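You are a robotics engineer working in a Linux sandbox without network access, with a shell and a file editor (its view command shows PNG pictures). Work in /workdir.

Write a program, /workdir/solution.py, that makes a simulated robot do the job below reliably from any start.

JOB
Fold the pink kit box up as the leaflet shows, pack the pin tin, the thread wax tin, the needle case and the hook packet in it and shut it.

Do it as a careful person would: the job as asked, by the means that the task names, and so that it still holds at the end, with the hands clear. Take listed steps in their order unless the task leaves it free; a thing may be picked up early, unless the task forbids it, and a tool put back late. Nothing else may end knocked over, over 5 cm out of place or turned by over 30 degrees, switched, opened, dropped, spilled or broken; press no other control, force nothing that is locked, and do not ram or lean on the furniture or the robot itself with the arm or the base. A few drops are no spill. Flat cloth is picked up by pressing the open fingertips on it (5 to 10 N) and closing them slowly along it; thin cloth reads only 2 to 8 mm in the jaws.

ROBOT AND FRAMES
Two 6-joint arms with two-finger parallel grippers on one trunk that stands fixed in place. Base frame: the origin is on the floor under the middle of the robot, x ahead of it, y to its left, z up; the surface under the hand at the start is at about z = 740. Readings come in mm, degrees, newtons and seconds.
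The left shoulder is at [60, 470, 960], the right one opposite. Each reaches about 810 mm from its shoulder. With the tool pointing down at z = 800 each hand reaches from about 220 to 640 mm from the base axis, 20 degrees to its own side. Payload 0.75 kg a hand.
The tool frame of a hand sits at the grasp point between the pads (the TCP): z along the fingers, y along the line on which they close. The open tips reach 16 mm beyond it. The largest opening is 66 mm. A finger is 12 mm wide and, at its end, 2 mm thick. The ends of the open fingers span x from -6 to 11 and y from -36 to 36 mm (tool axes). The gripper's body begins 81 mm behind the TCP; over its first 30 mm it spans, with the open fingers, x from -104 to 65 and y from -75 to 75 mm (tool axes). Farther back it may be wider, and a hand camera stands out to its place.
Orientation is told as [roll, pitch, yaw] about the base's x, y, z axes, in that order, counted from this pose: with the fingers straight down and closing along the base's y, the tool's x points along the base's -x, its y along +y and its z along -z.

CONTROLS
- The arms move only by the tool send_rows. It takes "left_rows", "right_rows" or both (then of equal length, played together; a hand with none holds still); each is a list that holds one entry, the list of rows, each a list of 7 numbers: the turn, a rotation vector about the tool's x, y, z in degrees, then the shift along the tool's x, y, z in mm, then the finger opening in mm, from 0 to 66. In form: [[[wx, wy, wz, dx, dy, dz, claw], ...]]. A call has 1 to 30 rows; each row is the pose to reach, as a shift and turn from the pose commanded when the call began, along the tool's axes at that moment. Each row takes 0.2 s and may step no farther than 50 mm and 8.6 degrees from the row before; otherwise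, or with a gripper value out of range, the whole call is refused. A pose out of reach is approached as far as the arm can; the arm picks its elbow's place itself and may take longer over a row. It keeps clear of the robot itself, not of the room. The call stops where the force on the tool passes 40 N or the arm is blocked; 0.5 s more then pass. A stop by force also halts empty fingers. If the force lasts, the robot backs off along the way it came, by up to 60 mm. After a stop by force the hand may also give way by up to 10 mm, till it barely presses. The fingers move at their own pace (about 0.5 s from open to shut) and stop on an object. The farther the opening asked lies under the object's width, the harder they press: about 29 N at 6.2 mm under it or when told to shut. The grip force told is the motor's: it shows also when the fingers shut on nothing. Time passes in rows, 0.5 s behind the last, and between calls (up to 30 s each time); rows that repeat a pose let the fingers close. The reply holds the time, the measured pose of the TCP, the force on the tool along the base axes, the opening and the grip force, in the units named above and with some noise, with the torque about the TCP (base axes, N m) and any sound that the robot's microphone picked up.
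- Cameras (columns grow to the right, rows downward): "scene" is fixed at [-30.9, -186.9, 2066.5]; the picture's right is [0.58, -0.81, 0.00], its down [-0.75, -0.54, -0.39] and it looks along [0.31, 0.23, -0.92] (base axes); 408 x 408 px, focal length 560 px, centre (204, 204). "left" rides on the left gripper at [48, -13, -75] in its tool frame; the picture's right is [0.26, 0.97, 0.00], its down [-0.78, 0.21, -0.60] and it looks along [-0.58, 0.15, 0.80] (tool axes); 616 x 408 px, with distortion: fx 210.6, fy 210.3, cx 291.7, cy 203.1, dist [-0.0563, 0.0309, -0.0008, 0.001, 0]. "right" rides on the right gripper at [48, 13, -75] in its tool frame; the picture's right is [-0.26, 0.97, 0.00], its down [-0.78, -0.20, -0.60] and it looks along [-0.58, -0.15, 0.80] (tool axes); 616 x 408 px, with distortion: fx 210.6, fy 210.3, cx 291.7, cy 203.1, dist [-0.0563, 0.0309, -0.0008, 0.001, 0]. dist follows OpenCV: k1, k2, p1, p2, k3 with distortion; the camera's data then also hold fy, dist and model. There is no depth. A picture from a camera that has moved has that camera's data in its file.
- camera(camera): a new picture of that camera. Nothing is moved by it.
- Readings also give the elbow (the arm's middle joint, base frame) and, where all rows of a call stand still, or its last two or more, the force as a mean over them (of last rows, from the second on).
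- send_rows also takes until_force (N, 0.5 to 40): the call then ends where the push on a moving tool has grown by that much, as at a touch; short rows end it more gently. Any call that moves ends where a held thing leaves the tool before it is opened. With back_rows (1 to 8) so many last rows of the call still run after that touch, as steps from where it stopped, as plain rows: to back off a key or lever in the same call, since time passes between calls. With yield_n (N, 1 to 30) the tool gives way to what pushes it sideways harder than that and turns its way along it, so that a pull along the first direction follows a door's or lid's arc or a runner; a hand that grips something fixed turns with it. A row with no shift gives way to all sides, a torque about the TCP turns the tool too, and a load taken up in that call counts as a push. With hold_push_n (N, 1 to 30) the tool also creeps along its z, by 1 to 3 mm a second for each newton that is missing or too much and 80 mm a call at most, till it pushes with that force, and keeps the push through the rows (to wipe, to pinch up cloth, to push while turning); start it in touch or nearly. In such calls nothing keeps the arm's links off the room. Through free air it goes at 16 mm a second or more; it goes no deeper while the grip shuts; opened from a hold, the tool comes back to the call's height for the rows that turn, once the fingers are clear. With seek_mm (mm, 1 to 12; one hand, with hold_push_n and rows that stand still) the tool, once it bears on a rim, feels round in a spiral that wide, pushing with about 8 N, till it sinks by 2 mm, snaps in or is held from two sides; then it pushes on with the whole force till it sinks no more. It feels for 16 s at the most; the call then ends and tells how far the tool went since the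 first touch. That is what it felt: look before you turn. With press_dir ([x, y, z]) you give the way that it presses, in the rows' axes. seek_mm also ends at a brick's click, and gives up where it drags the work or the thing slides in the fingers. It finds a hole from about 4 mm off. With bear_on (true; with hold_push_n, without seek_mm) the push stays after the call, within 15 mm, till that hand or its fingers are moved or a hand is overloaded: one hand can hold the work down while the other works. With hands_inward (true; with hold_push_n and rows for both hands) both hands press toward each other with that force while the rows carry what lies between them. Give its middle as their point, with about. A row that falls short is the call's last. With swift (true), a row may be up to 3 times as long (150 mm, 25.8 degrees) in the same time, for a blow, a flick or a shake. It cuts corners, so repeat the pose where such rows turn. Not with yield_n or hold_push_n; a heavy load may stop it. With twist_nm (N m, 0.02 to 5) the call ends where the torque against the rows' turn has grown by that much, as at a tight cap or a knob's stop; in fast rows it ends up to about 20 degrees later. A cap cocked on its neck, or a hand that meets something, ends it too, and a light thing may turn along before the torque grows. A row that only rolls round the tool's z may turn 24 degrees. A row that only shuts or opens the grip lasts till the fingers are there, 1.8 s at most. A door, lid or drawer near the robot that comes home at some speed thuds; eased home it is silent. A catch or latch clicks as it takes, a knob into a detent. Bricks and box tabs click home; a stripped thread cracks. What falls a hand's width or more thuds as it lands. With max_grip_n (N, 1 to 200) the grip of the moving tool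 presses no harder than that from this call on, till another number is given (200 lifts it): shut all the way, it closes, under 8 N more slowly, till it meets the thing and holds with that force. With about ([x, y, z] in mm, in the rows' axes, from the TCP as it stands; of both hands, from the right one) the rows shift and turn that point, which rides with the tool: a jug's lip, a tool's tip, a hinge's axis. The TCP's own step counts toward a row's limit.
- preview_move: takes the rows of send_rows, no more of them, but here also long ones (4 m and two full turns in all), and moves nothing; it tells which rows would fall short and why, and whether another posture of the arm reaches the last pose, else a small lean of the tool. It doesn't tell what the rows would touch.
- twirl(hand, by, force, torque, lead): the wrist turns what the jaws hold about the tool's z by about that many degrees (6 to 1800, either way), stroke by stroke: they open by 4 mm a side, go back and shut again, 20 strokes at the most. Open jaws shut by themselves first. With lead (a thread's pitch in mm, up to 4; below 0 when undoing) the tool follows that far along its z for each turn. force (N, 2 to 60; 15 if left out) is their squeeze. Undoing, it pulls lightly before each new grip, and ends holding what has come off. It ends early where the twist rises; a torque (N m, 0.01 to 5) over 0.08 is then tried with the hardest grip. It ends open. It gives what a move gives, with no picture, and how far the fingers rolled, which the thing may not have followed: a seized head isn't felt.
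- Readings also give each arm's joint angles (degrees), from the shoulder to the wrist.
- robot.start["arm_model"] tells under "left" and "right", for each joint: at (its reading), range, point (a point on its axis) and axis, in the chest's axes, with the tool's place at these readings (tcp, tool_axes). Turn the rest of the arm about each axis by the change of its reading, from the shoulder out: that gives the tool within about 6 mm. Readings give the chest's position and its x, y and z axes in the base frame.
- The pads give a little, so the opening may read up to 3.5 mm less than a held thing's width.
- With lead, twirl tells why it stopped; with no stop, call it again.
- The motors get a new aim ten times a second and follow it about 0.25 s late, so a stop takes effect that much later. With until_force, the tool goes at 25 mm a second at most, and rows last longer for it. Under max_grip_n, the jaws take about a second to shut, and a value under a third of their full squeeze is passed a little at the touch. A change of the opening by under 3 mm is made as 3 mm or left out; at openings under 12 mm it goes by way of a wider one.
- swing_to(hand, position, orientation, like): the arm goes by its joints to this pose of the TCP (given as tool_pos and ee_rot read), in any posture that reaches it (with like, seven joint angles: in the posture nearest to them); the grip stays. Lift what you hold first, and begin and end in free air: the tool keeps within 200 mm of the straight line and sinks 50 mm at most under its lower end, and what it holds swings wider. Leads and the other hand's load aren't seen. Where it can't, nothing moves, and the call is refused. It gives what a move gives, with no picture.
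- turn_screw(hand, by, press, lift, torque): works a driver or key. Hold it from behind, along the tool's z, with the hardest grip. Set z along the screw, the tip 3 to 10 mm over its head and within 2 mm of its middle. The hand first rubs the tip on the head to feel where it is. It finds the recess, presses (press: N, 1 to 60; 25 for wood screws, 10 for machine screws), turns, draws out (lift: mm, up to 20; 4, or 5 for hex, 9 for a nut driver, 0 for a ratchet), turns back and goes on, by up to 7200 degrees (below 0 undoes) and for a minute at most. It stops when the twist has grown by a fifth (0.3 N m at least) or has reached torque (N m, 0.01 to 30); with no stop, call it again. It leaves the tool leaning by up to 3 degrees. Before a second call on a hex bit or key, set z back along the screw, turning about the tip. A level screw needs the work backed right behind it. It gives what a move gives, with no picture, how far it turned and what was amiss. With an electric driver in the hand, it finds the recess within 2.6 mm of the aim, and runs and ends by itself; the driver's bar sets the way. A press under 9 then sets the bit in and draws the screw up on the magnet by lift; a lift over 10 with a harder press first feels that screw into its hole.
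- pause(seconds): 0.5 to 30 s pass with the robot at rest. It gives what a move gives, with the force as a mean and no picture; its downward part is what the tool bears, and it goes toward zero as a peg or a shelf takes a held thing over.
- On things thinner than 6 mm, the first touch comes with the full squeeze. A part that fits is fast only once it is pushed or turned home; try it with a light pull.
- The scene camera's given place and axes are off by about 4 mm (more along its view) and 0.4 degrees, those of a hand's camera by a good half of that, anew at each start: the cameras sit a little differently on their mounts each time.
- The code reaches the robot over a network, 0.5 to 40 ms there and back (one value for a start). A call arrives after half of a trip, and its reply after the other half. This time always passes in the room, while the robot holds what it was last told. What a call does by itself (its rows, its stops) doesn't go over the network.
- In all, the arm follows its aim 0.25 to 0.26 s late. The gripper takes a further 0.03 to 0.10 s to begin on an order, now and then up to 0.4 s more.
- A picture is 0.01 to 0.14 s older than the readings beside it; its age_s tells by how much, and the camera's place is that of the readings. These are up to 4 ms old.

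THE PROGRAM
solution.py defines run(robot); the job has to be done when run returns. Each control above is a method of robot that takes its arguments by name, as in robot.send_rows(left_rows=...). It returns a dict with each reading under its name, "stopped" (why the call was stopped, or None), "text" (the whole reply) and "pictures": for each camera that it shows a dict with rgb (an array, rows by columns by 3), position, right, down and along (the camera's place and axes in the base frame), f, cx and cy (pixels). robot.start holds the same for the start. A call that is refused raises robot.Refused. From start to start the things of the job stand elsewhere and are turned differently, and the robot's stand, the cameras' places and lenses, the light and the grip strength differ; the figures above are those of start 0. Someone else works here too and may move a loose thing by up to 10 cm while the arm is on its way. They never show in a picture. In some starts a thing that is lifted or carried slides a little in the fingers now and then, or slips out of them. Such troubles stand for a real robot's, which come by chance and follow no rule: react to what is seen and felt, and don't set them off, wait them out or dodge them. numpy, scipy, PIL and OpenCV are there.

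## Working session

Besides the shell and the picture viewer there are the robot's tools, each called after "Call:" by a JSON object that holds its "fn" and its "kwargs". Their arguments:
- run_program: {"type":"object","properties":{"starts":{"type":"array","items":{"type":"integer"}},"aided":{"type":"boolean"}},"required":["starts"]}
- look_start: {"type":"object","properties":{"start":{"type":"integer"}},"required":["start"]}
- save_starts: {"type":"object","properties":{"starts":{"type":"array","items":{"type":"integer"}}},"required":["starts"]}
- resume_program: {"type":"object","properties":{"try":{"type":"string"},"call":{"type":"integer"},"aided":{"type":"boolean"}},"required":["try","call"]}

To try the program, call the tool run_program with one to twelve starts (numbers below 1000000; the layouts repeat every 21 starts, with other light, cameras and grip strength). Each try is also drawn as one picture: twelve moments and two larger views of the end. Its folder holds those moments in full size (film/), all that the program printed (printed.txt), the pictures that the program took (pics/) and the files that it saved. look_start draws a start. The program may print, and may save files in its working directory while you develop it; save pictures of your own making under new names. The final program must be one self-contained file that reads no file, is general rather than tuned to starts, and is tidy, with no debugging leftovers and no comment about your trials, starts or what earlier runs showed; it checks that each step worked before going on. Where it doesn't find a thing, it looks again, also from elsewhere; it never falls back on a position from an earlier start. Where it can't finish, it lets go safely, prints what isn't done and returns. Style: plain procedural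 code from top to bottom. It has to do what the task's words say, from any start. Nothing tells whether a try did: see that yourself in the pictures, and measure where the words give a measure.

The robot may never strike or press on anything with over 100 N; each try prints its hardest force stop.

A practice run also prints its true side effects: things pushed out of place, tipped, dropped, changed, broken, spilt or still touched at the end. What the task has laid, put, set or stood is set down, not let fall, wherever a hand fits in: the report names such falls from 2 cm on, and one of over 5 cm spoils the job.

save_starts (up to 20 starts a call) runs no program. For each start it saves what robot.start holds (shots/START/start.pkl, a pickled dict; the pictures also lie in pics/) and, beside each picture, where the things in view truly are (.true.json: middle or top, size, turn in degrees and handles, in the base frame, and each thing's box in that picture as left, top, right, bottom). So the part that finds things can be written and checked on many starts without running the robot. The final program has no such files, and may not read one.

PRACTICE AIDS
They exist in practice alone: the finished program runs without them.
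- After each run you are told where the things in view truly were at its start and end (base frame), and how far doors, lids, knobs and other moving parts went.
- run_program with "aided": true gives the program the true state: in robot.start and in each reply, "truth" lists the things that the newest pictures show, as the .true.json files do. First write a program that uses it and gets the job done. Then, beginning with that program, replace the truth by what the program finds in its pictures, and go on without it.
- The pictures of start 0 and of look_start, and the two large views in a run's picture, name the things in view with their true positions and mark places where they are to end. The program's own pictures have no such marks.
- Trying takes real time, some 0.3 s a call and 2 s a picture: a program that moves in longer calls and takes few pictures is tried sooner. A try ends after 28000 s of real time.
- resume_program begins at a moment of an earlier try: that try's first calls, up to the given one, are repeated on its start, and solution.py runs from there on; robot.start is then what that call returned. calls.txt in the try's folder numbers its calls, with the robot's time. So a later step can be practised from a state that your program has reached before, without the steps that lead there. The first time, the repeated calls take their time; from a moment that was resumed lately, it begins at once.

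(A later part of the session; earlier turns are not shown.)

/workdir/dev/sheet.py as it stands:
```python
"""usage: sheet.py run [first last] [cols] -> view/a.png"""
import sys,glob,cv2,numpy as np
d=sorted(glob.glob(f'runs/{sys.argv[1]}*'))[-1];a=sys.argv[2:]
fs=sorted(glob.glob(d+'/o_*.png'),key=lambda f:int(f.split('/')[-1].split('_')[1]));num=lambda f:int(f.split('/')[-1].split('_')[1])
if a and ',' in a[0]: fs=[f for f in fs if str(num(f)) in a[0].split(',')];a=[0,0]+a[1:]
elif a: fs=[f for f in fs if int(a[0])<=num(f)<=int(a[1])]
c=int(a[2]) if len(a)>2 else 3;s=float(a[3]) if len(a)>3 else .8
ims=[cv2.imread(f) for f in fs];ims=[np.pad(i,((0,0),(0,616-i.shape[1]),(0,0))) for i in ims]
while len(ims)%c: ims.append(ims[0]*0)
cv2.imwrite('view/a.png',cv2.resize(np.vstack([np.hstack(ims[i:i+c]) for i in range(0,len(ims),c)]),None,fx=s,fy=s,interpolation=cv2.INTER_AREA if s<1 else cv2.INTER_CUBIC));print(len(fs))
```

Call:
{"fn": "run_program", "kwargs": {"starts": [0,1,2,3,5,6,7], "aided": true}}

```text
start 0: the program ran to its end; ended at 1012 s after 515 calls; force stops 1, the hardest at 60 N; side effects: none; picture: runs/060_start0/film.png
truly, at the start (base frame, mm): pink kit box middle [385.0, -100.0, 741.0], turned 22.0 degrees; pin tin middle [511.0, 339.0, 757.0], turned -87.0 degrees; pink kit box inside top [384.0, -99.0, 743.0], turned 22.0 degrees; thread wax tin middle [516.0, 259.0, 757.0], turned -87.0 degrees; needle case middle [439.0, 295.0, 757.0], turned -83.0 degrees; hook packet middle [366.0, 291.0, 757.0], turned -92.0 degrees; pink kit box left back ear middle [237.0, -58.0, 741.0], turned to 0.0 degrees (shut 90.0, open 0.0); pink kit box back wall middle [349.0, -12.0, 741.0], turned to -0.0 degrees (shut 90.0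, open 0.0); pink kit box left side middle [273.0, -146.0, 741.0], turned to 0.0 degrees (shut 90.0, open 0.0); pink kit box left lid wing middle [211.0, 33.0, 741.0], turned to 0.0 degrees (shut 90.0, open 0.0); pink kit box lid middle [315.0, 72.0, 741.0], turned to 0.0 degrees (shut 90.0, open 0.0); notions board middle [444.0, 295.0, 744.0], turned -87.0 degrees; pink kit box lid flap middle [282.0, 152.0, 741.0], turned to 0.0 degrees (shut 90.0, open 0.0); pink kit box left front ear middle [310.0, -236.0, 741.0], turned to -0.0 degrees (shut 90.0, open 0.0); pink kit box right back ear middle [460.0, 33.0, 741.0], turned to 0.0 degrees (shut 90.0, open 0.0); pink kit box front wall middle [421.0, -189.0, 741.0], turned to -0.0 degrees (shut 90.0, open 0.0)
truly, at the end (base frame, mm): pink kit box inside top [367.0, 29.0, 743.0], turned -120.0 degrees; notions board middle [444.0, 295.0, 744.0], turned -87.0 degrees; pink kit box wall top middle [306.0, 64.0, 790.0], turned to 74.5 degrees (shut 90.0, open 0.0); pink kit box left side middle [414.0, 113.0, 766.0], turned to 89.6 degrees (shut 90.0, open 0.0); pink kit box front wall middle [303.0, 66.0, 766.0], turned to 89.6 degrees (shut 90.0, open 0.0); pink kit box inner wall middle [310.0, 62.0, 768.0], turned to 104.4 degrees (shut 90.0, open 0.0); pink kit box lid flap middle [313.0, 60.0, 767.0], turned to 86.2 degrees (shut 90.0, open 0.0); pink kit box right side middle [317.0, -54.0, 766.0], turned to 89.6 degrees (shut 90.0, open 0.0); pink kit box right lid wing middle [324.0, -51.0, 770.0], turned to 94.6 degrees (shut 90.0, open 0.0); pink kit box lid middle [372.0, 26.0, 788.0], turned to 93.6 degrees (shut 90.0, open 0.0)
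truly, parts that move: pink kit box left back ear turns from 90 (shut) to 0 (open) degrees: 0 at the start, -12.7 to 141.8 on the way, 84.5 at the end; pink kit box back wall turns from 90 (shut) to 0 (open) degrees: -0 at the start, -1 to 90.6 on the way, 87.4 at the end; pink kit box left side turns from 90 (shut) to 0 (open) degrees: 0 at the start, 0 to 140.6 on the way, 89.6 at the end; pink kit box left lid wing turns from 90 (shut) to 0 (open) degrees: 0 at the start, 0 to 167.1 on the way, 97.5 at the end; pink kit box lid turns from 90 (shut) to 0 (open) degrees: 0 at the start, -0.2 to 93.6 on the way, 93.6 at the end; pink kit box lid flap turns from 90 (shut) to 0 (open) degrees: 0 at the start, 0 to 121.8 on the way, 86.2 at the end; pink kit box left front ear turns from 90 (shut) to 0 (open) degrees: -0 at the start, -12.7 to 142.2 on the way, 89.6 at the end; pink kit box right back ear turns from 90 (shut) to 0 (open) degrees: 0 at the start, -9 to 141.4 on the way, 89.4 at the end
The box is folded, packed and shut.

start 1: the program ran to its end; ended at 687 s after 333 calls; force stops 2, the hardest at 40 N; side effects: none; picture: runs/060_start1/film.png
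truly, at the start (base frame, mm): pink kit box middle [359.0, -128.0, 741.0], turned 3.0 degrees; pin tin middle [521.0, 308.0, 757.0], turned -95.0 degrees; pink kit box inside top [359.0, -126.0, 743.0], turned 3.0 degrees; thread wax tin middle [514.0, 228.0, 757.0], turned -95.0 degrees; needle case middle [443.0, 274.0, 757.0], turned -91.0 degrees; hook packet middle [370.0, 281.0, 757.0], turned -100.0 degrees; pink kit box back wall middle [354.0, -32.0, 741.0], turned to -0.0 degrees (shut 90.0, open 0.0); pink kit box lid middle [349.0, 58.0, 741.0], turned to 0.0 degrees (shut 90.0, open 0.0); pink kit box left back ear middle [234.0, -39.0, 741.0], turned to 0.0 degrees (shut 90.0, open 0.0); pink kit box right back ear middle [474.0, -26.0, 741.0], turned to 0.0 degrees (shut 90.0, open 0.0); pink kit box left lid wing middle [239.0, 55.0, 741.0], turned to 0.0 degrees (shut 90.0, open 0.0); pink kit box left side middle [239.0, -134.0, 741.0], turned to 0.0 degrees (shut 90.0, open 0.0); pink kit box right lid wing middle [459.0, 67.0, 741.0], turned to 0.0 degrees (shut 90.0, open 0.0); pink kit box right side middle [480.0, -121.0, 741.0], turned to 0.0 degrees (shut 90.0, open 0.0); pink kit box lid flap middle [344.0, 144.0, 741.0], turned to 0.0 degrees (shut 90.0, open 0.0); pink kit box front wall middle [364.0, -223.0, 741.0], turned to -0.0 degrees (shut 90.0, open 0.0)
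truly, at the end (base frame, mm): pink kit box middle [353.0, -104.0, 742.0], turned -37.0 degrees; pin tin middle [521.0, 308.0, 757.0], turned -95.0 degrees; pink kit box inside top [354.0, -103.0, 743.0], turned -37.0 degrees; thread wax tin middle [514.0, 228.0, 757.0], turned -95.0 degrees; needle case middle [443.0, 275.0, 757.0], turned -91.0 degrees; hook packet middle [370.0, 281.0, 757.0], turned -100.0 degrees; pink kit box wall top middle [292.0, -184.0, 783.0], turned to 41.0 degrees (shut 90.0, open 0.0); pink kit box inner wall middle [306.0, -166.0, 791.0], turned to 76.1 degrees (shut 90.0, open 0.0); pink kit box front wall middle [301.0, -173.0, 761.0], turned to 52.0 degrees (shut 90.0, open 0.0); notions board middle [448.0, 274.0, 744.0], turned -95.0 degrees; pink kit box left front ear middle [255.0, -119.0, 767.0], turned to 84.6 degrees (shut 90.0, open 0.0); pink kit box right side middle [431.0, -163.0, 766.0], turned to 86.5 degrees (shut 90.0, open 0.0); pink kit box left lid wing middle [374.0, 106.0, 776.0], turned to 0.6 degrees (shut 90.0, open 0.0); pink kit box lid flap middle [505.0, 98.0, 816.0], turned to 1.0 degrees (shut 90.0, open 0.0); pink kit box left side middle [275.0, -45.0, 766.0], turned to 86.5 degrees (shut 90.0, open 0.0); pink kit box right back ear middle [454.0, -89.0, 767.0], turned to 79.9 degrees (shut 90.0, open 0.0)
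truly, parts that move: pink kit box back wall turns from 90 (shut) to 0 (open) degrees: -0 at the start, -2.9 to 12.5 on the way, -0 at the end; pink kit box lid turns from 90 (shut) to 0 (open) degrees: 0 at the start, 0 to 73 on the way, 29.2 at the end; pink kit box left back ear turns from 90 (shut) to 0 (open) degrees: 0 at the start, -19 to 141.9 on the way, 70.3 at the end; pink kit box right back ear turns from 90 (shut) to 0 (open) degrees: 0 at the start, -3.6 to 141.4 on the way, 79.9 at the end; pink kit box left lid wing turns from 90 (shut) to 0 (open) degrees: 0 at the start, 0 to 0.7 on the way, 0.6 at the end; pink kit box left side turns from 90 (shut) to 0 (open) degrees: 0 at the start, 0 to 143 on the way, 86.5 at the end; pink kit box right lid wing turns from 90 (shut) to 0 (open) degrees: 0 at the start, 0 to 1.1 on the way, 1.1 at the end; pink kit box right side turns from 90 (shut) to 0 (open) degrees: 0 at the start, 0 to 136.3 on the way, 86.5 at the end
Stopped: the box does not look as expected. Not done: fold the back wall up; fold the lid's flap in; fold the lid's left wing in; fold the lid's right wing in; set the tray down; pack the pin tin; pack the thread wax tin; pack the needle case; pack the hook packet; shut the lid.

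start 2: the program ran to its end; ended at 1074 s after 528 calls; force stops 0; side effects: none; picture: runs/060_start2/film.png
truly, at the start (base frame, mm): pink kit box middle [396.0, -115.0, 741.0], turned -163.0 degrees; pin tin middle [516.0, 344.0, 757.0], turned -71.0 degrees; pink kit box inside top [397.0, -116.0, 743.0], turned -163.0 degrees; thread wax tin middle [542.0, 268.0, 757.0], turned -71.0 degrees; needle case middle [458.0, 282.0, 757.0], turned -67.0 degrees; hook packet middle [389.0, 258.0, 757.0], turned -76.0 degrees; notions board middle [462.0, 283.0, 744.0], turned -71.0 degrees; pink kit box right front ear middle [252.0, -57.0, 741.0], turned to -0.0 degrees (shut 90.0, open 0.0); pink kit box right side middle [281.0, -150.0, 741.0], turned to 0.0 degrees (shut 90.0, open 0.0); pink kit box front wall middle [368.0, -23.0, 741.0], turned to -0.0 degrees (shut 90.0, open 0.0); pink kit box wall top middle [360.0, 3.0, 741.0], turned to -0.0 degrees (shut 90.0, open 0.0); pink kit box inner wall middle [352.0, 29.0, 741.0], turned to -0.0 degrees (shut 90.0, open 0.0); pink kit box right back ear middle [309.0, -241.0, 741.0], turned to 0.0 degrees (shut 90.0, open 0.0); pink kit box back wall middle [424.0, -206.0, 741.0], turned to -0.0 degrees (shut 90.0, open 0.0); pink kit box left front ear middle [482.0, 14.0, 741.0], turned to -0.0 degrees (shut 90.0, open 0.0); pink kit box left side middle [511.0, -79.0, 741.0], turned to 0.0 degrees (shut 90.0, open 0.0)
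truly, at the end (base frame, mm): pink kit box inside top [364.0, 35.0, 743.0], turned -122.0 degrees; notions board middle [462.0, 283.0, 744.0], turned -71.0 degrees; pink kit box wall top middle [305.0, 72.0, 790.0], turned to 77.5 degrees (shut 90.0, open 0.0); pink kit box left side middle [414.0, 118.0, 766.0], turned to 89.7 degrees (shut 90.0, open 0.0); pink kit box front wall middle [302.0, 73.0, 766.0], turned to 89.6 degrees (shut 90.0, open 0.0); pink kit box inner wall middle [308.0, 70.0, 767.0], turned to 101.4 degrees (shut 90.0, open 0.0); pink kit box lid flap middle [312.0, 67.0, 763.0], turned to 84.5 degrees (shut 90.0, open 0.0); pink kit box right side middle [312.0, -47.0, 766.0], turned to 89.7 degrees (shut 90.0, open 0.0); pink kit box right lid wing middle [319.0, -44.0, 768.0], turned to 94.5 degrees (shut 90.0, open 0.0); pink kit box lid middle [369.0, 32.0, 786.0], turned to 95.2 degrees (shut 90.0, open 0.0)
truly, parts that move: pink kit box right front ear turns from 90 (shut) to 0 (open) degrees: -0 at the start, -17.8 to 141.4 on the way, 89.6 at the end; pink kit box right side turns from 90 (shut) to 0 (open) degrees: 0 at the start, 0 to 142.6 on the way, 89.7 at the end; pink kit box front wall turns from 90 (shut) to 0 (open) degrees: -0 at the start, -2 to 90.7 on the way, 89.6 at the end; pink kit box wall top turns from 90 (shut) to 0 (open) degrees: -0 at the start, -0 to 87.5 on the way, 77.5 at the end; pink kit box inner wall turns from 90 (shut) to 0 (open) degrees: -0 at the start, -0 to 136.7 on the way, 101.4 at the end; pink kit box right back ear turns from 90 (shut) to 0 (open) degrees: 0 at the start, -17.8 to 142 on the way, 89.6 at the end; pink kit box back wall turns from 90 (shut) to 0 (open) degrees: -0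 at the start, -1.3 to 90.6 on the way, 87.6 at the end; pink kit box left front ear turns from 90 (shut) to 0 (open) degrees: -0 at the start, -5.2 to 141.6 on the way, 89.6 at the end
The box is folded, packed and shut.

start 3: the program ran to its end; ended at 976 s after 503 calls; force stops 0; side effects: none; picture: runs/060_start3/film.png
truly, at the start (base frame, mm): pink kit box middle [457.0, -120.0, 741.0], turned -1.0 degrees; pin tin middle [508.0, 326.0, 757.0], turned -84.0 degrees; pink kit box inside top [457.0, -118.0, 743.0], turned -1.0 degrees; thread wax tin middle [516.0, 247.0, 757.0], turned -84.0 degrees; needle case middle [437.0, 279.0, 757.0], turned -80.0 degrees; hook packet middle [365.0, 271.0, 757.0], turned -89.0 degrees; pink kit box left back ear middle [338.0, -23.0, 741.0], turned to 0.0 degrees (shut 90.0, open 0.0); pink kit box left lid wing middle [350.0, 71.0, 741.0], turned to 0.0 degrees (shut 90.0, open 0.0); pink kit box left side middle [337.0, -118.0, 741.0], turned to 0.0 degrees (shut 90.0, open 0.0); pink kit box back wall middle [459.0, -24.0, 741.0], turned to -0.0 degrees (shut 90.0, open 0.0); pink kit box lid middle [460.0, 67.0, 741.0], turned to 0.0 degrees (shut 90.0, open 0.0); notions board middle [442.0, 279.0, 744.0], turned -84.0 degrees; pink kit box left front ear middle [336.0, -215.0, 741.0], turned to -0.0 degrees (shut 90.0, open 0.0); pink kit box lid flap middle [461.0, 153.0, 741.0], turned to 0.0 degrees (shut 90.0, open 0.0); pink kit box front wall middle [456.0, -215.0, 741.0], turned to -0.0 degrees (shut 90.0, open 0.0); pink kit box right back ear middle [579.0, -26.0, 741.0], turned to 0.0 degrees (shut 90.0, open 0.0)
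truly, at the end (base frame, mm): pink kit box middle [370.0, 31.0, 741.0], turned -122.0 degrees; pink kit box inside top [372.0, 30.0, 743.0], turned -122.0 degrees; notions board middle [442.0, 279.0, 744.0], turned -84.0 degrees; pink kit box wall top middle [312.0, 66.0, 791.0], turned to 72.4 degrees (shut 90.0, open 0.0); pink kit box left side middle [421.0, 113.0, 766.0], turned to 89.7 degrees (shut 90.0, open 0.0); pink kit box front wall middle [309.0, 68.0, 766.0], turned to 89.7 degrees (shut 90.0, open 0.0); pink kit box inner wall middle [315.0, 64.0, 768.0], turned to 106.3 degrees (shut 90.0, open 0.0); pink kit box lid flap middle [319.0, 62.0, 764.0], turned to 85.0 degrees (shut 90.0, open 0.0); pink kit box right side middle [320.0, -52.0, 766.0], turned to 89.7 degrees (shut 90.0, open 0.0); pink kit box right lid wing middle [327.0, -49.0, 769.0], turned to 94.5 degrees (shut 90.0, open 0.0); pink kit box lid middle [376.0, 27.0, 787.0], turned to 94.8 degrees (shut 90.0, open 0.0)
truly, parts that move: pink kit box left back ear turns from 90 (shut) to 0 (open) degrees: 0 at the start, -10.1 to 139.9 on the way, 84.7 at the end; pink kit box left lid wing turns from 90 (shut) to 0 (open) degrees: 0 at the start, 0 to 159.5 on the way, 92.6 at the end; pink kit box left side turns from 90 (shut) to 0 (open) degrees: 0 at the start, 0 to 139.4 on the way, 89.7 at the end; pink kit box back wall turns from 90 (shut) to 0 (open) degrees: -0 at the start, -0.9 to 90.6 on the way, 87.5 at the end; pink kit box lid turns from 90 (shut) to 0 (open) degrees: 0 at the start, -0.1 to 94.8 on the way, 94.8 at the end; pink kit box left front ear turns from 90 (shut) to 0 (open) degrees: -0 at the start, -10.1 to 142.4 on the way, 89.6 at the end; pink kit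 box lid flap turns from 90 (shut) to 0 (open) degrees: 0 at the start, 0 to 115.5 on the way, 85 at the end; pink kit box front wall turns from 90 (shut) to 0 (open) degrees: -0 at the start, -0.1 to 90.7 on the way, 89.7 at the end
The box is folded, packed and shut.

start 5: the program ran to its end; ended at 1092 s after 551 calls; force stops 0; side effects: none; picture: runs/060_start5/film.png
truly, at the start (base frame, mm): pink kit box middle [356.0, -58.0, 741.0], turned 23.0 degrees; pin tin middle [505.0, 376.0, 757.0], turned -86.0 degrees; pink kit box inside top [355.0, -56.0, 743.0], turned 23.0 degrees; thread wax tin middle [511.0, 296.0, 757.0], turned -86.0 degrees; needle case middle [434.0, 330.0, 757.0], turned -82.0 degrees; hook packet middle [361.0, 325.0, 757.0], turned -91.0 degrees; pink kit box back wall middle [319.0, 31.0, 741.0], turned to -0.0 degrees (shut 90.0, open 0.0); pink kit box left back ear middle [208.0, -16.0, 741.0], turned to 0.0 degrees (shut 90.0, open 0.0); pink kit box lid middle [284.0, 114.0, 741.0], turned to -0.0 degrees (shut 90.0, open 0.0); pink kit box left lid wing middle [181.0, 74.0, 741.0], turned to 0.0 degrees (shut 90.0, open 0.0); pink kit box left side middle [245.0, -104.0, 741.0], turned to 0.0 degrees (shut 90.0, open 0.0); pink kit box right back ear middle [430.0, 77.0, 741.0], turned to 0.0 degrees (shut 90.0, open 0.0); pink kit box right lid wing middle [384.0, 159.0, 741.0], turned to 0.0 degrees (shut 90.0, open 0.0); pink kit box lid flap middle [251.0, 193.0, 741.0], turned to 0.0 degrees (shut 90.0, open 0.0); pink kit box right side middle [467.0, -11.0, 741.0], turned to 0.0 degrees (shut 90.0, open 0.0); pink kit box front wall middle [393.0, -146.0, 741.0], turned to -0.0 degrees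 (shut 90.0, open 0.0)
truly, at the end (base frame, mm): pink kit box middle [361.0, 42.0, 741.0], turned -120.0 degrees; pink kit box inside top [363.0, 42.0, 743.0], turned -120.0 degrees; notions board middle [438.0, 330.0, 744.0], turned -86.0 degrees; pink kit box wall top middle [302.0, 76.0, 790.0], turned to 82.4 degrees (shut 90.0, open 0.0); pink kit box left side middle [409.0, 126.0, 766.0], turned to 89.7 degrees (shut 90.0, open 0.0); pink kit box front wall middle [299.0, 78.0, 766.0], turned to 89.4 degrees (shut 90.0, open 0.0); pink kit box inner wall middle [305.0, 74.0, 767.0], turned to 96.6 degrees (shut 90.0, open 0.0); pink kit box lid flap middle [309.0, 72.0, 765.0], turned to 85.1 degrees (shut 90.0, open 0.0); pink kit box right side middle [313.0, -42.0, 766.0], turned to 89.7 degrees (shut 90.0, open 0.0); pink kit box right lid wing middle [320.0, -40.0, 769.0], turned to 90.8 degrees (shut 90.0, open 0.0); pink kit box lid middle [367.0, 39.0, 787.0], turned to 94.6 degrees (shut 90.0, open 0.0)
truly, parts that move: pink kit box back wall turns from 90 (shut) to 0 (open) degrees: -0 at the start, -0.7 to 90.6 on the way, 87.5 at the end; pink kit box left back ear turns from 90 (shut) to 0 (open) degrees: 0 at the start, -17.9 to 141.5 on the way, 89.4 at the end; pink kit box lid turns from 90 (shut) to 0 (open) degrees: -0 at the start, -0.2 to 94.6 on the way, 94.6 at the end; pink kit box left lid wing turns from 90 (shut) to 0 (open) degrees: 0 at the start, 0 to 162.7 on the way, 94 at the end; pink kit box left side turns from 90 (shut) to 0 (open) degrees: 0 at the start, 0 to 142.7 on the way, 89.7 at the end; pink kit box right back ear turns from 90 (shut) to 0 (open) degrees: 0 at the start, -10.8 to 141.1 on the way, 89.4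 at the end; pink kit box right lid wing turns from 90 (shut) to 0 (open) degrees: 0 at the start, 0 to 158.8 on the way, 90.8 at the end; pink kit box lid flap turns from 90 (shut) to 0 (open) degrees: 0 at the start, 0 to 123.8 on the way, 85.1 at the end
The box is folded, packed and shut.

start 6: the program ran to its end; ended at 1006 s after 485 calls; force stops 0; side effects: none; picture: runs/060_start6/film.png
truly, at the start (base frame, mm): pink kit box middle [346.0, -118.0, 741.0], turned 162.0 degrees; pin tin middle [533.0, 315.0, 757.0], turned -92.0 degrees; pink kit box inside top [346.0, -120.0, 743.0], turned 162.0 degrees; thread wax tin middle [531.0, 235.0, 757.0], turned -92.0 degrees; needle case middle [457.0, 277.0, 757.0], turned -88.0 degrees; hook packet middle [384.0, 279.0, 757.0], turned -97.0 degrees; pink kit box front wall middle [376.0, -27.0, 741.0], turned to -0.0 degrees (shut 90.0, open 0.0); pink kit box wall top middle [385.0, -1.0, 741.0], turned to -0.0 degrees (shut 90.0, open 0.0); pink kit box inner wall middle [393.0, 24.0, 741.0], turned to -0.0 degrees (shut 90.0, open 0.0); pink kit box right front ear middle [262.0, 12.0, 741.0], turned to -0.0 degrees (shut 90.0, open 0.0); pink kit box right side middle [232.0, -80.0, 741.0], turned to -0.0 degrees (shut 90.0, open 0.0); pink kit box left front ear middle [491.0, -64.0, 741.0], turned to -0.0 degrees (shut 90.0, open 0.0); pink kit box left side middle [461.0, -156.0, 741.0], turned to 0.0 degrees (shut 90.0, open 0.0); pink kit box back wall middle [316.0, -209.0, 741.0], turned to -0.0 degrees (shut 90.0, open 0.0); pink kit box right back ear middle [202.0, -171.0, 741.0], turned to 0.0 degrees (shut 90.0, open 0.0); pink kit box left back ear middle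 [431.0, -247.0, 741.0], turned to 0.0 degrees (shut 90.0, open 0.0)
truly, at the end (base frame, mm): pink kit box middle [373.0, 33.0, 741.0], turned -121.0 degrees; pink kit box inside top [374.0, 32.0, 743.0], turned -121.0 degrees; notions board middle [462.0, 277.0, 744.0], turned -92.0 degrees; pink kit box wall top middle [314.0, 68.0, 790.0], turned to 78.9 degrees (shut 90.0, open 0.0); pink kit box left side middle [423.0, 116.0, 766.0], turned to 89.0 degrees (shut 90.0, open 0.0); pink kit box lid flap middle [321.0, 64.0, 780.0], turned to 90.0 degrees (shut 90.0, open 0.0); pink kit box front wall middle [311.0, 70.0, 766.0], turned to 89.5 degrees (shut 90.0, open 0.0); pink kit box inner wall middle [317.0, 66.0, 767.0], turned to 100.1 degrees (shut 90.0, open 0.0); pink kit box right lid wing middle [328.0, -47.0, 777.0], turned to 91.0 degrees (shut 90.0, open 0.0); pink kit box right side middle [323.0, -50.0, 766.0], turned to 89.6 degrees (shut 90.0, open 0.0); pink kit box lid middle [379.0, 29.0, 795.0], turned to 88.6 degrees (shut 90.0, open 0.0)
truly, parts that move: pink kit box front wall turns from 90 (shut) to 0 (open) degrees: -0 at the start, -3.5 to 90.6 on the way, 89.5 at the end; pink kit box wall top turns from 90 (shut) to 0 (open) degrees: -0 at the start, -0 to 87.8 on the way, 78.9 at the end; pink kit box inner wall turns from 90 (shut) to 0 (open) degrees: -0 at the start, -0 to 137.6 on the way, 100.1 at the end; pink kit box right front ear turns from 90 (shut) to 0 (open) degrees: -0 at the start, -12.6 to 141.9 on the way, 89.6 at the end; pink kit box right side turns from 90 (shut) to 0 (open) degrees: -0 at the start, -0 to 140.5 on the way, 89.6 at the end; pink kit box left front ear turns from 90 (shut) to 0 (open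) degrees: -0 at the start, -3.7 to 140.8 on the way, 89.6 at the end; pink kit box left side turns from 90 (shut) to 0 (open) degrees: 0 at the start, 0 to 136.3 on the way, 89 at the end; pink kit box back wall turns from 90 (shut) to 0 (open) degrees: -0 at the start, -1.1 to 90.7 on the way, 87 at the end
The box is folded, packed and shut.

start 7: the program ran to its end; ended at 953 s after 471 calls; force stops 0; side effects: none; picture: runs/060_start7/film.png
truly, at the start (base frame, mm): pink kit box middle [377.0, -102.0, 741.0], turned 12.0 degrees; pin tin middle [528.0, 326.0, 757.0], turned -95.0 degrees; pink kit box inside top [377.0, -100.0, 743.0], turned 12.0 degrees; thread wax tin middle [520.0, 246.0, 757.0], turned -95.0 degrees; needle case middle [449.0, 293.0, 757.0], turned -91.0 degrees; hook packet middle [377.0, 299.0, 757.0], turned -100.0 degrees; notions board middle [454.0, 292.0, 744.0], turned -95.0 degrees; pink kit box left side middle [259.0, -128.0, 741.0], turned to 0.0 degrees (shut 90.0, open 0.0); pink kit box left back ear middle [239.0, -34.0, 741.0], turned to 0.0 degrees (shut 90.0, open 0.0); pink kit box back wall middle [357.0, -8.0, 741.0], turned to -0.0 degrees (shut 90.0, open 0.0); pink kit box left lid wing middle [229.0, 60.0, 741.0], turned to 0.0 degrees (shut 90.0, open 0.0); pink kit box left front ear middle [280.0, -223.0, 741.0], turned to -0.0 degrees (shut 90.0, open 0.0); pink kit box lid middle [338.0, 80.0, 741.0], turned to 0.0 degrees (shut 90.0, open 0.0); pink kit box front wall middle [397.0, -196.0, 741.0], turned to -0.0 degrees (shut 90.0, open 0.0); pink kit box wall top middle [403.0, -222.0, 741.0], turned to -0.0 degrees (shut 90.0, open 0.0); pink kit box lid flap middle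 [319.0, 164.0, 741.0], turned to 0.0 degrees (shut 90.0, open 0.0)
truly, at the end (base frame, mm): pink kit box middle [373.0, 35.0, 741.0], turned -121.0 degrees; pink kit box inside top [374.0, 34.0, 743.0], turned -121.0 degrees; notions board middle [454.0, 292.0, 744.0], turned -95.0 degrees; pink kit box wall top middle [314.0, 70.0, 790.0], turned to 79.2 degrees (shut 90.0, open 0.0); pink kit box left side middle [423.0, 117.0, 766.0], turned to 90.2 degrees (shut 90.0, open 0.0); pink kit box front wall middle [312.0, 72.0, 766.0], turned to 89.5 degrees (shut 90.0, open 0.0); pink kit box inner wall middle [318.0, 68.0, 767.0], turned to 99.8 degrees (shut 90.0, open 0.0); pink kit box lid flap middle [322.0, 66.0, 766.0], turned to 85.6 degrees (shut 90.0, open 0.0); pink kit box right side middle [322.0, -48.0, 766.0], turned to 89.6 degrees (shut 90.0, open 0.0); pink kit box right lid wing middle [329.0, -46.0, 769.0], turned to 92.5 degrees (shut 90.0, open 0.0); pink kit box lid middle [379.0, 31.0, 788.0], turned to 94.1 degrees (shut 90.0, open 0.0)
truly, parts that move: pink kit box left side turns from 90 (shut) to 0 (open) degrees: 0 at the start, 0 to 139.8 on the way, 90.2 at the end; pink kit box left back ear turns from 90 (shut) to 0 (open) degrees: 0 at the start, -10.9 to 141.5 on the way, 89.4 at the end; pink kit box back wall turns from 90 (shut) to 0 (open) degrees: -0 at the start, -1.4 to 90.6 on the way, 87.5 at the end; pink kit box left lid wing turns from 90 (shut) to 0 (open) degrees: 0 at the start, 0 to 161.6 on the way, 93.6 at the end; pink kit box left front ear turns from 90 (shut) to 0 (open) degrees: -0 at the start, -11 to 141.9 on the way, 89.6 at the end; pink kit box lid turns from 90 (shut) to 0 (open) degrees: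 0 at the start, -0.2 to 94.1 on the way, 94.1 at the end; pink kit box front wall turns from 90 (shut) to 0 (open) degrees: -0 at the start, -0 to 90.6 on the way, 89.5 at the end; pink kit box wall top turns from 90 (shut) to 0 (open) degrees: -0 at the start, -0 to 86.3 on the way, 79.2 at the end
The box is folded, packed and shut.
```

```bash
cd /workdir && cat > dev/mis.sh <<'E'
#!/bin/bash
for d in runs/$1_start*; do echo "## $d"; awk '/^=====/{step=$0} /MISHAP|STOP|search|drift/{print substr(step,7,32) " :: " substr($0,1,120)} /stopped/&&!/left the tool/{print "     " substr($0,1,170)}' $d/dbg.txt; done
E
chmod +x dev/mis.sh; dev/mis.sh 060
```

```text
## runs/060_start0
click the inner wall down 0 :: drift left [1. 3. -2.] False
     [299] stopped in row 12 (left hand): the force on the tool passed its limit at 60 N (the readings are from after the stop); the commanded pose is now the measured one
click the inner wall down 0 :: MISHAP stopped in row 12 (left hand): the force on the tool passed its limit at 60 N (the readings are from after the st
     MISHAP stopped in row 12 (left hand): the force on the tool passed its limit at 60 N (the readings are from after the stop); the commanded pose is now the measured one
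click the inner wall down 1 :: drift left [-7.7 5.3 -27.1] False
pack the needle case 0 :: drift left [0.4 -1.2 2.3] False
shut the lid 0 :: drift left [0.4 -0.9 4.5] False
## runs/060_start1
fold the left side up 0 :: drift right [1.2 0. 2.4] False
fold the right front ear in 0 :: drift left [0.6 -1.4 2.8] False
bend the wall top over 0 :: drift left [0.6 -0.5 2.4] False
     [271] stopped in row 15 (left hand): the force on the tool passed its limit at 40 N (the readings are from after the stop); the commanded pose is now the measured one
fold the back wall up 0 :: MISHAP stopped in row 15 (left hand): the force on the tool passed its limit at 40 N (the readings are from after the st
     MISHAP stopped in row 15 (left hand): the force on the tool passed its limit at 40 N (the readings are from after the stop); the commanded pose is now the measured one
fold the back wall up 1 :: MISHAP the box does not look as expected
     [294] stopped in row 15 (left hand): the force on the tool passed its limit at 40 N (the readings are from after the stop); the commanded pose is now the measured one
fold the back wall up 2 :: MISHAP stopped in row 15 (left hand): the force on the tool passed its limit at 40 N (the readings are from after the st
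     MISHAP stopped in row 15 (left hand): the force on the tool passed its limit at 40 N (the readings are from after the stop); the commanded pose is now the measured one
fold the back wall up 3 :: search (18.808393902100555, array([373., -92., -37.]))
fold the back wall up 3 :: MISHAP the fingers missed the card
fold the back wall up 4 :: MISHAP the box does not look as expected
## runs/060_start2
fold the right side up 0 :: drift left [-2.1 1.9 -3.8] False
fold the right side up 0 :: drift left [0.7 -0.9 2.3] False
bend the wall top over 0 :: search (9.768189957806566, array([405., -36., 168.]))
click the inner wall down 0 :: drift left [1. -1.2 2.3] False
click the inner wall down 0 :: MISHAP the left hand finds no free way
## runs/060_start3
fold the left side up 0 :: drift right [-0.9 -1.7 -2.] False
fold the left side up 0 :: drift left [0.7 -0.6 3.2] False
fold the right front ear in 0 :: drift left [0.8 -1.4 3.7] False
click the inner wall down 0 :: drift left [1.3 3. -1.7] False
click the inner wall down 0 :: drift left [1.4 -0.2 2.1] False
fold the lid's right wing in 0 :: drift right [0.6 0.5 3.4] False
set the tray down 0 :: drift left [0.8 -0.7 3.9] False
## runs/060_start5
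fold the left side up 0 :: drift left [0.7 -1.3 2.7] False
click the inner wall down 0 :: drift left [0.7 2.9 -1.] False
## runs/060_start6
fold the right side up 0 :: drift left [0.2 -1. 2.3] False
click the inner wall down 0 :: MISHAP the left hand finds no free way
## runs/060_start7
raise the front wall 0 :: drift left [1.6 -1.4 2.4] False
click the inner wall down 0 :: drift left [1.4 4.5 -2.] False
fold the lid's left wing in 0 :: drift right [0.5 1. 2.3] False
pack the hook packet 0 :: drift left [0.3 -0.6 2.8] False
```

```bash
cd /workdir && cat > dev/seg.sh <<'E'
#!/bin/bash
# seg.sh run pattern [from] [n]
awk -v p="$2" '/^=====/{on=index($0,p)} on' runs/$1/dbg.txt | grep -v "^CP" | sed -E 's/ (ssi|fea|bea)[-+]=(89|90|91)//g; s/front=/f/g; s/rim=/r/g; s/inner=/i/g; s/\. / /g' | cut -c1-${W:-190} | tail -n +${3:-1} | head -${4:-60}
E
chmod +x dev/seg.sh; dev/seg.sh 060_start1 "click the" 17 30; dev/seg.sh 060_start1 "back wall" 1 8; echo; dev/seg.sh 060_start0 "click the" 17 22
```

```text
[228] shut r tip[53.3 -61.8 30.2] err[1.4 -5.4 -7.4] F9 w18.1 g29.2 (377,-132,3,-22,t1) f91 r18 i138
[229] upright r tip[52.2 -70.5 21.7] err[0.4 -6.2 -8.2] F13 w8.2 g26.1 (377,-132,1,-22) f91 r56 i123
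PLAN 6/18 l [-55 -70] l38
[236] look left 0.97/431 EST [382.8 -124.7 -20.5] f89 r58 i122 TRUE (377,-131,1,-21) f91 r59 i121
[238] look left 0.96/467 EST [382.2 -124.9 -20.5] f89 r58 i122 TRUE (377,-131,1,-21) f91 r59 i121
[239] landed l tip[-56.7 -69 51.8] err[-0.6 0.1 2.4] F17 w0.0 g26.3 (377,-131,2,-21) f91 r59 i120
[241] lean -6 r tip[53.6 -65 20.3] err[0 0.8 -0.4] F17 w9.2 g29.7 (377,-131,1,-21) f90 r68 i112 ssi-=92
[242] lean -12 r tip[53.3 -64.9 18.8] err[-0.3 0.9 -1.1] F15 w11.7 g32.8 (377,-131,1,-21) f90 r79 i102 ssi-=92
[243] heard: click, click
[243] lean -18 r tip[53.1 -64.7 16.9] err[-0.4 0.7 -2.1] F14 w14.8 g33.2 (377,-131,1,-21) f91 r80 i100 ssi-=92
[244] lean -24 r tip[53.4 -64.9 14.5] err[-0 0 -3.3] F18 w18.5 g33.1 (377,-131,1,-21) f91 r80 i100 ssi-=92
[245] pressed l tip[-57.1 -67.1 49.2] err[-0 -0 -0.1] F25 w0.0 g25.2 (377,-131,1,-21) f91 r81 i100 ssi-=92
[247] upright r tip[53.2 -64.9 16.6] err[-0.4 -0.2 -4.8] F17 w8.9 g9.2 (377,-131,1,-21) f90 r82 i99 ssi-=92
[252] look right 0.95/252 EST [379.4 -124.9 -21.1] f90 r85 i95 ssi+=92 TRUE (377,-131,2,-21) f89 r83 i96 ssi-=92
[257] look scene 0.99/524 EST [380 -125.1 -21.3] f89 r84 i95 ssi+=92 TRUE (377,-131,2,-21) f89 r83 i96 ssi-=92
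DONE click the inner wall down EST [380 -125.1 -21.3] f89 r84 i95 bea-=82 ssi+=92 bea+=81 TRUE (377,-131,2,-21) f89 r83 i96 ssi-=92 bea-=67 bea+=81
===== fold the back wall up 0
PLAN 25/25 r (('side', -1), ((-112, 0), array([1., 0.]), -1))
[259] look right 0.97/621 EST [380.6 -124.9 -21.1] TRUE (377,-131,2,-21)
[265] look right 0.97/624 EST [360.2 -97.2 -36.6] TRUE (357,-104,2,-37)
PLAN 1/8 l ('front', ((-30, -88), array([0.5, 0.9]), 1))
[268] look left 0.99/574 EST [361 -98.5 -36.6] TRUE (357,-104,2,-37)
[271] stopped in row 15 (left hand): the force on the tool passed its limit at 40 N (the readings are from after the stop); the commanded pose is now the measured one
MISHAP stopped in row 15 (left hand): the force on the tool passed its limit at 40 N (the readings are from after the stop); the commanded pose is now the measured one

[269] key 11 r tip[52.7 -57.4 31.] err[0.7 -1.8 -3.] F5 w25.4 g1.8 (377,-131,2,-21) f89 r9 i135
[272] shut r tip[53.7 -60.2 35.1] err[1.7 -4.1 -2.8] F11 w18.5 g28.0 (379,-130,6,-20,t3) f91 r18 i138 back=1
[273] upright r tip[52.1 -66.5 26.2] err[0.3 -3.2 -3.8] F12 w9.9 g28.8 (378,-130,3,-20,t1) f91 r46 i127 ssi-=92
drift left [1 3 -2.] False
PLAN 11/24 l [-40 -70] l46
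[280] look left 0.94/279 EST [385.2 -121.6 -20.4] f90 r58 i122 TRUE (381,-127,5,-19,t1) f91 r58 i121 back=-1 ssi-=92
[282] look left 0.89/349 EST [385.4 -120.6 -20.5] f90 r58 i122 TRUE (382,-127,5,-19,t1) f91 r58 i121 back=-1 ssi-=92
[283] landed l tip[-38.5 -67.9 49.7] err[0.1 1.8 -3.2] F10 w0.0 g22.8 (382,-128,5,-19,t2) f91 r58 i121 ssi-=92
[285] lean -6 r tip[56.2 -69.3 23.1] err[-0.6 -1.2 -3.7] F13 w8.9 g27.3 (382,-129,2,-20) f90 r60 i119 ssi-=92
[286] lean -12 r tip[56.2 -69.4 22.1] err[-0.7 -1.1 -4.] F16 w10.9 g29.2 (382,-129,1,-20) f90 r63 i117 ssi-=92
[287] lean -18 r tip[56.2 -69.2 21.7] err[-0.5 -0.8 -3.7] F18 w13.2 g29.5 (382,-129,1,-20) f90 r64 i116 ssi-=92
[288] lean -24 r tip[56.2 -69.1 21.2] err[-0.6 -1 -3.4] F21 w15.8 g28.9 (382,-129,1,-20) f90 r64 i116 ssi-=92
[289] pressed l tip[-39.2 -65.2 45.7] err[-0.2 0.8 -0.2] F25 w0.0 g22.5 (382,-129,1,-20) f90 r64 i115 ssi-=92
[291] upright r tip[56.8 -68.6 24.9] err[-0.1 -1.8 -2.7] F12 w8.9 g6.7 (381,-129,1,-20) f90 r66 i114 ssi-=92
[293] lean -6 r tip[56.7 -69.5 24.6] err[-0.2 -1.4 -2.3] F15 w8.9 g28.9 (382,-129,1,-20) f90 r69 i111 ssi-=92
[294] lean -12 r tip[56.5 -69.3 23.6] err[-0.3 -1.1 -2.5] F14 w10.9 g29.2 (382,-129,1,-20) f90 r75 i105 ssi-=92
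[295] heard: click, click
[295] lean -18 r tip[56.5 -69.2 22.1] err[-0.4 -0.9 -3.2] F19 w13.5 g29.1 (381,-129,1,-20) f90 r80 i100 ssi-=92
[296] lean -24 r tip[56.4 -69.2 21.1] err[-0.4 -1.1 -3.4] F19 w16.2 g28.8 (381,-129,1,-20) f90 r81 i100 ssi-=92
[297] pressed l tip[-39.5 -63.5 41.8] err[0.1 0.2 -0.2] F31 w0.0 g22.5 (381,-129,1,-20) f90 r81 i99 ssi-=92
[299] stopped in row 12 (left hand): the force on the tool passed its limit at 60 N (the readings are from after the stop); the commanded pose is now the measured one
MISHAP stopped in row 12 (left hand): the force on the tool passed its limit at 60 N (the readings are from after the stop); the commanded pose is now the measured one
```

```bash
cd /workdir && grep -h "tipped" runs/060_start*/dbg.txt | cut -c1-150; grep -h -A8 "===== fold the back" runs/060_start1/dbg.txt | grep -E "find_box" | cut -c1-330 | head -3;  dev/seg.sh 060_start6 "shut the lid" 2 30 | grep -v look; dev/seg.sh 060_start3 "shut the lid" 2 30 | grep -v "look left"
```

```text
[325] tipped l tip[-27.8 109.3 104.9] err[2.3 -0.5 6.7] F16 w8.6 g29.2 (410,-25,76,-38,t94) back=91
[336] tipped r tip[54.6 108.2 101.3] err[-0.5 -1.5 4.5] F18 w9.2 g24.8 (404,-50,74,-155,t92) back=91
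[313] tipped l tip[-27.2 109.4 101.7] err[2.8 -0.3 4.3] F17 w8.8 g24.3 (419,-25,75,-37,t93) back=91
[339] tipped l tip[-29. 108.9 102.6] err[1.1 -0.8 5.] F20 w9.0 g28.7 (414,-22,75,-37,t93) back=91
[298] tipped r tip[54.1 109.9 102.1] err[-0.9 0.2 5.7] F20 w8.8 g32.3 (412,-49,76,-155,t94) back=91
[281] tipped l tip[-28.7 108.3 103.4] err[1.3 -1.5 5.2] F16 w8.6 g33.3 (419,-22,76,-37,t94) back=91
find_box scene True back [(450, 0.97), (458, 0.99)] 398 [348.2 -60.9 -46.6] back=9 TRUE (344,-65,21,-47,t8)
find_box scene True floor [(466, 0.97), (385, 0.8)] 436 [354.6 -94.2 -37.5] back=13 TRUE (352,-99,2,-38)
find_box scene True floor [(371, 0.96), (241, 0.65)] 336 [288. 15.2 -86.5] back=18 TRUE (288,11,2,-87)
PLAN 18/25 r (1, 30, 180) hold (-30, -1)
[468] landed l tip[-30.6 -63.4 52.] err[-0.8 0.7 1.4] F12 w32.8 g0.0 (373,34,1,-120) f90 r79 i100 back=40 bea-=85 wwi-=95 bea+=86
[473] to 148.0 r tip[67.1 -9.9 100.4] err[1.1 1 -2.5] F13 w0.0 g25.3 (373,34,2,-120) f90 r79 i100 lid=58 flap=69 wwi-=95 wwi+=92
[477] to 172.0 r tip[63.9 -15.7 72.4] err[-1.8 10.9 7.5] F21 w0.0 g25.0 (373,35,1,-120) f89 r79 i100 lid=80 flap=100 wwi-=95 wwi+=92
DONE shut the lid EST [367.3 35.1 239.3] f90 r86 i93 back=83 lid=91 flap=70 bea-=85 wwi-=95 bea+=86 wwi+=94 TRUE (373,33,1,-121) f90 r79 i100 lid=89 flap=90 wwi+=91
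PLAN 18/25 r (1, 30, 180) hold (-30, -1)
[484] landed l tip[-30.2 -63.1 53.] err[0.7 0.2 2.2] F12 w35.8 g0.0 (371,33,1,-120) f90 r72 i106 back=40 bea-=85 wwi-=93 bea+=85
[489] to 148.0 r tip[67.1 -10.3 100.1] err[1 0.7 -2.8] F13 w0.0 g19.0 (371,34,2,-120) f90 r72 i106 lid=58 flap=66 wwi-=93 wwi+=95
[493] to 172.0 r tip[64.6 -18.3 68.3] err[-1.4 8.4 3.5] F20 w0.0 g18.1 (370,34,1,-121) f90 r72 i106 lid=82 flap=100 wwi-=93 wwi+=95
[496] to 180 r tip[68.4 -28.1 46.3] err[2.3 0.3 -4.7] F7 w0.0 g18.4 (372,32,1,-122) f90 r72 i106 back=89 lid=94 flap=86 wwi-=93 wwi+=94
[503] look scene 0.94/297 EST [367.2 33 -121.6] f88 r86 i93 back=87 lid=92 flap=87 bea-=85 wwi-=93 bea+=85 wwi+=98 TRUE (370,31,1,-122) f90 r72 i106 lid=95 flap=85 wwi+=94
DONE shut the lid EST [367.2 33 -121.6] f88 r86 i93 back=87 lid=92 flap=87 bea-=85 wwi-=93 bea+=85 wwi+=98 TRUE (370,31,1,-122) f90 r72 i106 lid=95 flap=85 wwi+=94
```

```bash
cd /workdir && for d in runs/060_start* runs/058_start[2358]; do echo -n "$d: "; grep "^DONE" $d/dbg.txt | sed -n 5,10p | sed -E 's/.*TRUE//' | while read l; do echo -n "$(echo $l | grep -oE 'bea[-+]=[0-9]+' | sed 's/bea//' | tr '\n' ' ')| "; done; echo; done; W=120 dev/seg.sh 060_start1 "click the" 1 6; python3 dev/sheet.py 060_start1 203 227 3 0.55
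```

```text
runs/060_start0: -=82 | -=82 +=81 | -=81 +=81 | -=81 +=81 | -=81 +=81 | -=85 +=85 | 
runs/060_start1: -=82 | -=82 +=82 | -=82 +=81 | -=82 +=81 | -=67 +=81 | 
runs/060_start2: +=81 | -=82 | -=82 +=81 | -=82 +=81 | +=81 | +=85 | 
runs/060_start3: -=80 | -=80 +=81 | -=80 +=81 | -=80 +=81 | -=80 +=81 | -=85 +=85 | 
runs/060_start5: -=82 | -=82 +=81 | -=81 +=81 | -=81 +=81 | -=81 +=81 | -=85 | 
runs/060_start6: +=82 | -=82 | -=82 +=81 | -=81 +=81 | +=81 | +=85 | 
runs/060_start7: -=82 | -=82 +=82 | -=81 +=82 | -=81 +=82 | -=81 +=81 | -=85 | 
runs/058_start2: +=82 | -=81 | -=81 +=82 | -=81 +=82 | +=82 | +=85 | 
runs/058_start3: -=81 | -=81 +=80 | -=81 +=80 | -=81 +=80 | -=81 +=80 | +=85 | 
runs/058_start5: -=81 | -=81 +=81 | -=81 +=81 | -=81 +=81 | -=81 +=81 | -=82 | 
runs/058_start8: -=82 | -=82 +=81 | -=82 +=81 | -=81 +=81 | -=81 +=81 | -=85 | 
===== click the inner wall down 0
PLAN 21/17 r (1, 1) hold ((-122, 35), array([1 , -0.3]), -1)
[204] look left 0.96/276 EST [384.9 -121.9 -20.1] f35 r8 i51 ssi-=83 fea-=81 ssi+=79 fea+=81 TRUE (382,-129,2,-20) f34 r
[208] look left 0.96/121 EST [384.5 -120.1 -19.9] f35 r8 i51 fea-=81 ssi+=79 fea+=81 TRUE (379,-130,1,-21) f34 r1 i60 fe
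[210] look right 0.92/269 EST [383.4 -121.9 -20.] f34 r6 i54 fea-=81 ssi+=80 fea+=81 TRUE (379,-130,1,-21) f34 r1 i60 fe
[212] key 1 r tip[51 -118.6 54.9] err[-0.4 -1.6 -2.] F11 w64.9 g0.1 (379,-130,1,-21) f39 r1 i61 fea-=87 ssi+=78 fea+=82
7
```

View /workdir/view/a.png

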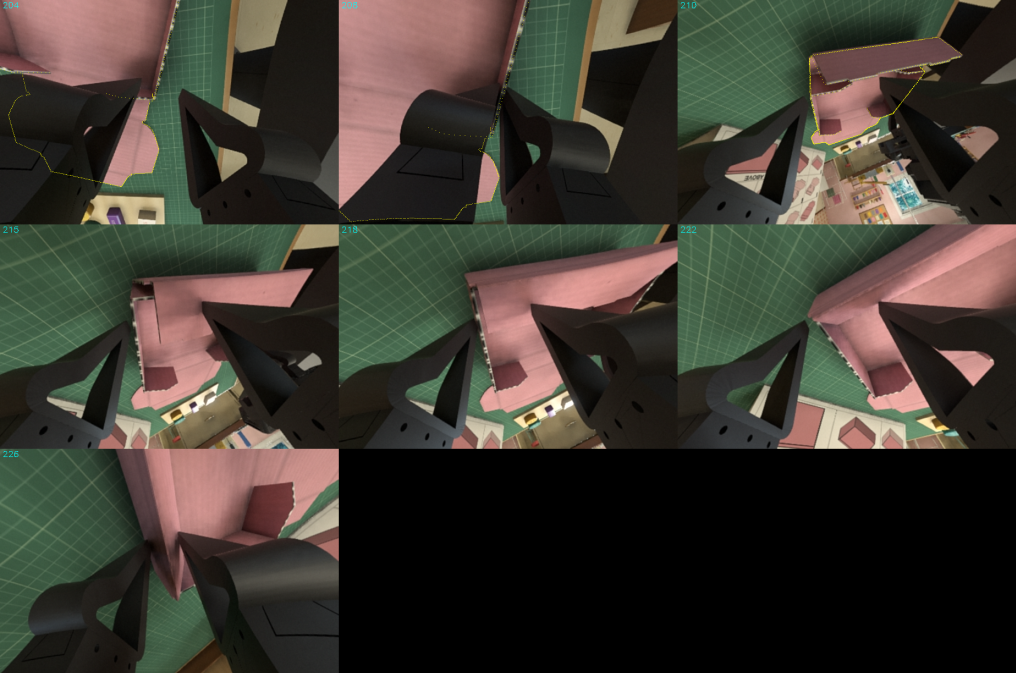

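```bash
cd /workdir && for d in runs/060_start[023567] runs/058_start[38]; do echo -n "$d: "; grep "^DONE" $d/dbg.txt | sed -n 9,19p | sed -E 's/.*TRUE//' | while read l; do echo -n "$(echo $l | grep -oE 'rim=[0-9]+' | sed 's/rim=//' | tr '\n' ' ')| "; done; echo; done; grep -h "truly, parts" runs/060_start3/*.txt | head -0; ls runs/060_start3/*.txt; grep -h "in hand\|packed?" runs/060_start[35]/dbg.txt | cut -c1-100
```

```text
runs/060_start0: 80 | 74 | | 74 | | 74 | 74 | 74 | 74 | 74 | 74 | 
runs/060_start2: 86 | 78 | | 78 | | 78 | 78 | 78 | 78 | 78 | 78 | 
runs/060_start3: 79 | 72 | | 72 | | 72 | 72 | 72 | 72 | 72 | 72 | 
runs/060_start5: 89 | 82 | | 82 | | 82 | 82 | 82 | 82 | 82 | 82 | 
runs/060_start6: 86 | 79 | | 79 | | 79 | 79 | 79 | 79 | 79 | 79 | 
runs/060_start7: 85 | 79 | | 79 | | 79 | 79 | 79 | 79 | 79 | 79 | 
runs/058_start3: 88 | 83 | | 83 | | 83 | 83 | 83 | 83 | 83 | 83 | 
runs/058_start8: 86 | 85 | | 85 | | 85 | 85 | 85 | 85 | 85 | 85 | 
runs/060_start3/calls.txt
runs/060_start3/dbg.txt
runs/060_start3/printed.txt
packed? pin tin [-377. 170.1] [-327. 220.1]
in hand 1.6349808 [2.2 0.1 0.] 29.880232926717582
packed? pin tin [-58.4 -51.5] [-8.4 -1.5]
packed? thread wax tin [-280.8 -7.7] [-236.8 36.3]
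in hand 1.6511306 [0. 0. 0.] 30.04908653579409
packed? thread wax tin [12.8 -49.3] [56.8 -5.3]
packed? needle case [-287.4 -108.5] [-203.9 -33.]
in hand 0.8921468 [1.7 1. 0.] 0.0
packed? needle case [-83.7 16.3] [2. 46.4]
packed? hook packet [-242.8 -158.3] [-166.5 -91.1]
in hand 1.0147682 [-1.5 2.6 0.] 6.0
packed? hook packet [11.2 3.4] [77.5 45.5]
packed? pin tin [-424.4 171.3] [-374.4 221.3]
in hand 1.5642046 [0.5 -0.9 0.] 29.853189226499893
packed? pin tin [-55.9 -48.8] [-5.9 1.2]
packed? thread wax tin [-316.4 -33.7] [-272.4 10.3]
in hand 1.656813 [0. 0. 0.] 29.88651725268636
packed? thread wax tin [10.8 -49.] [54.8 -5.]
packed? needle case [-325.1 -132.9] [-241.7 -57.2]
in hand 0.9450118 [0.9 0.5 0.] 0.0
packed? needle case [-81.8 13.5] [3.8 43.2]
packed? hook packet [-284. -187.1] [-207.6 -118.8]
in hand 1.3682339 [-4.6 1.9 0.] 3.0
packed? hook packet [11. 7.2] [76.7 48.3]
```

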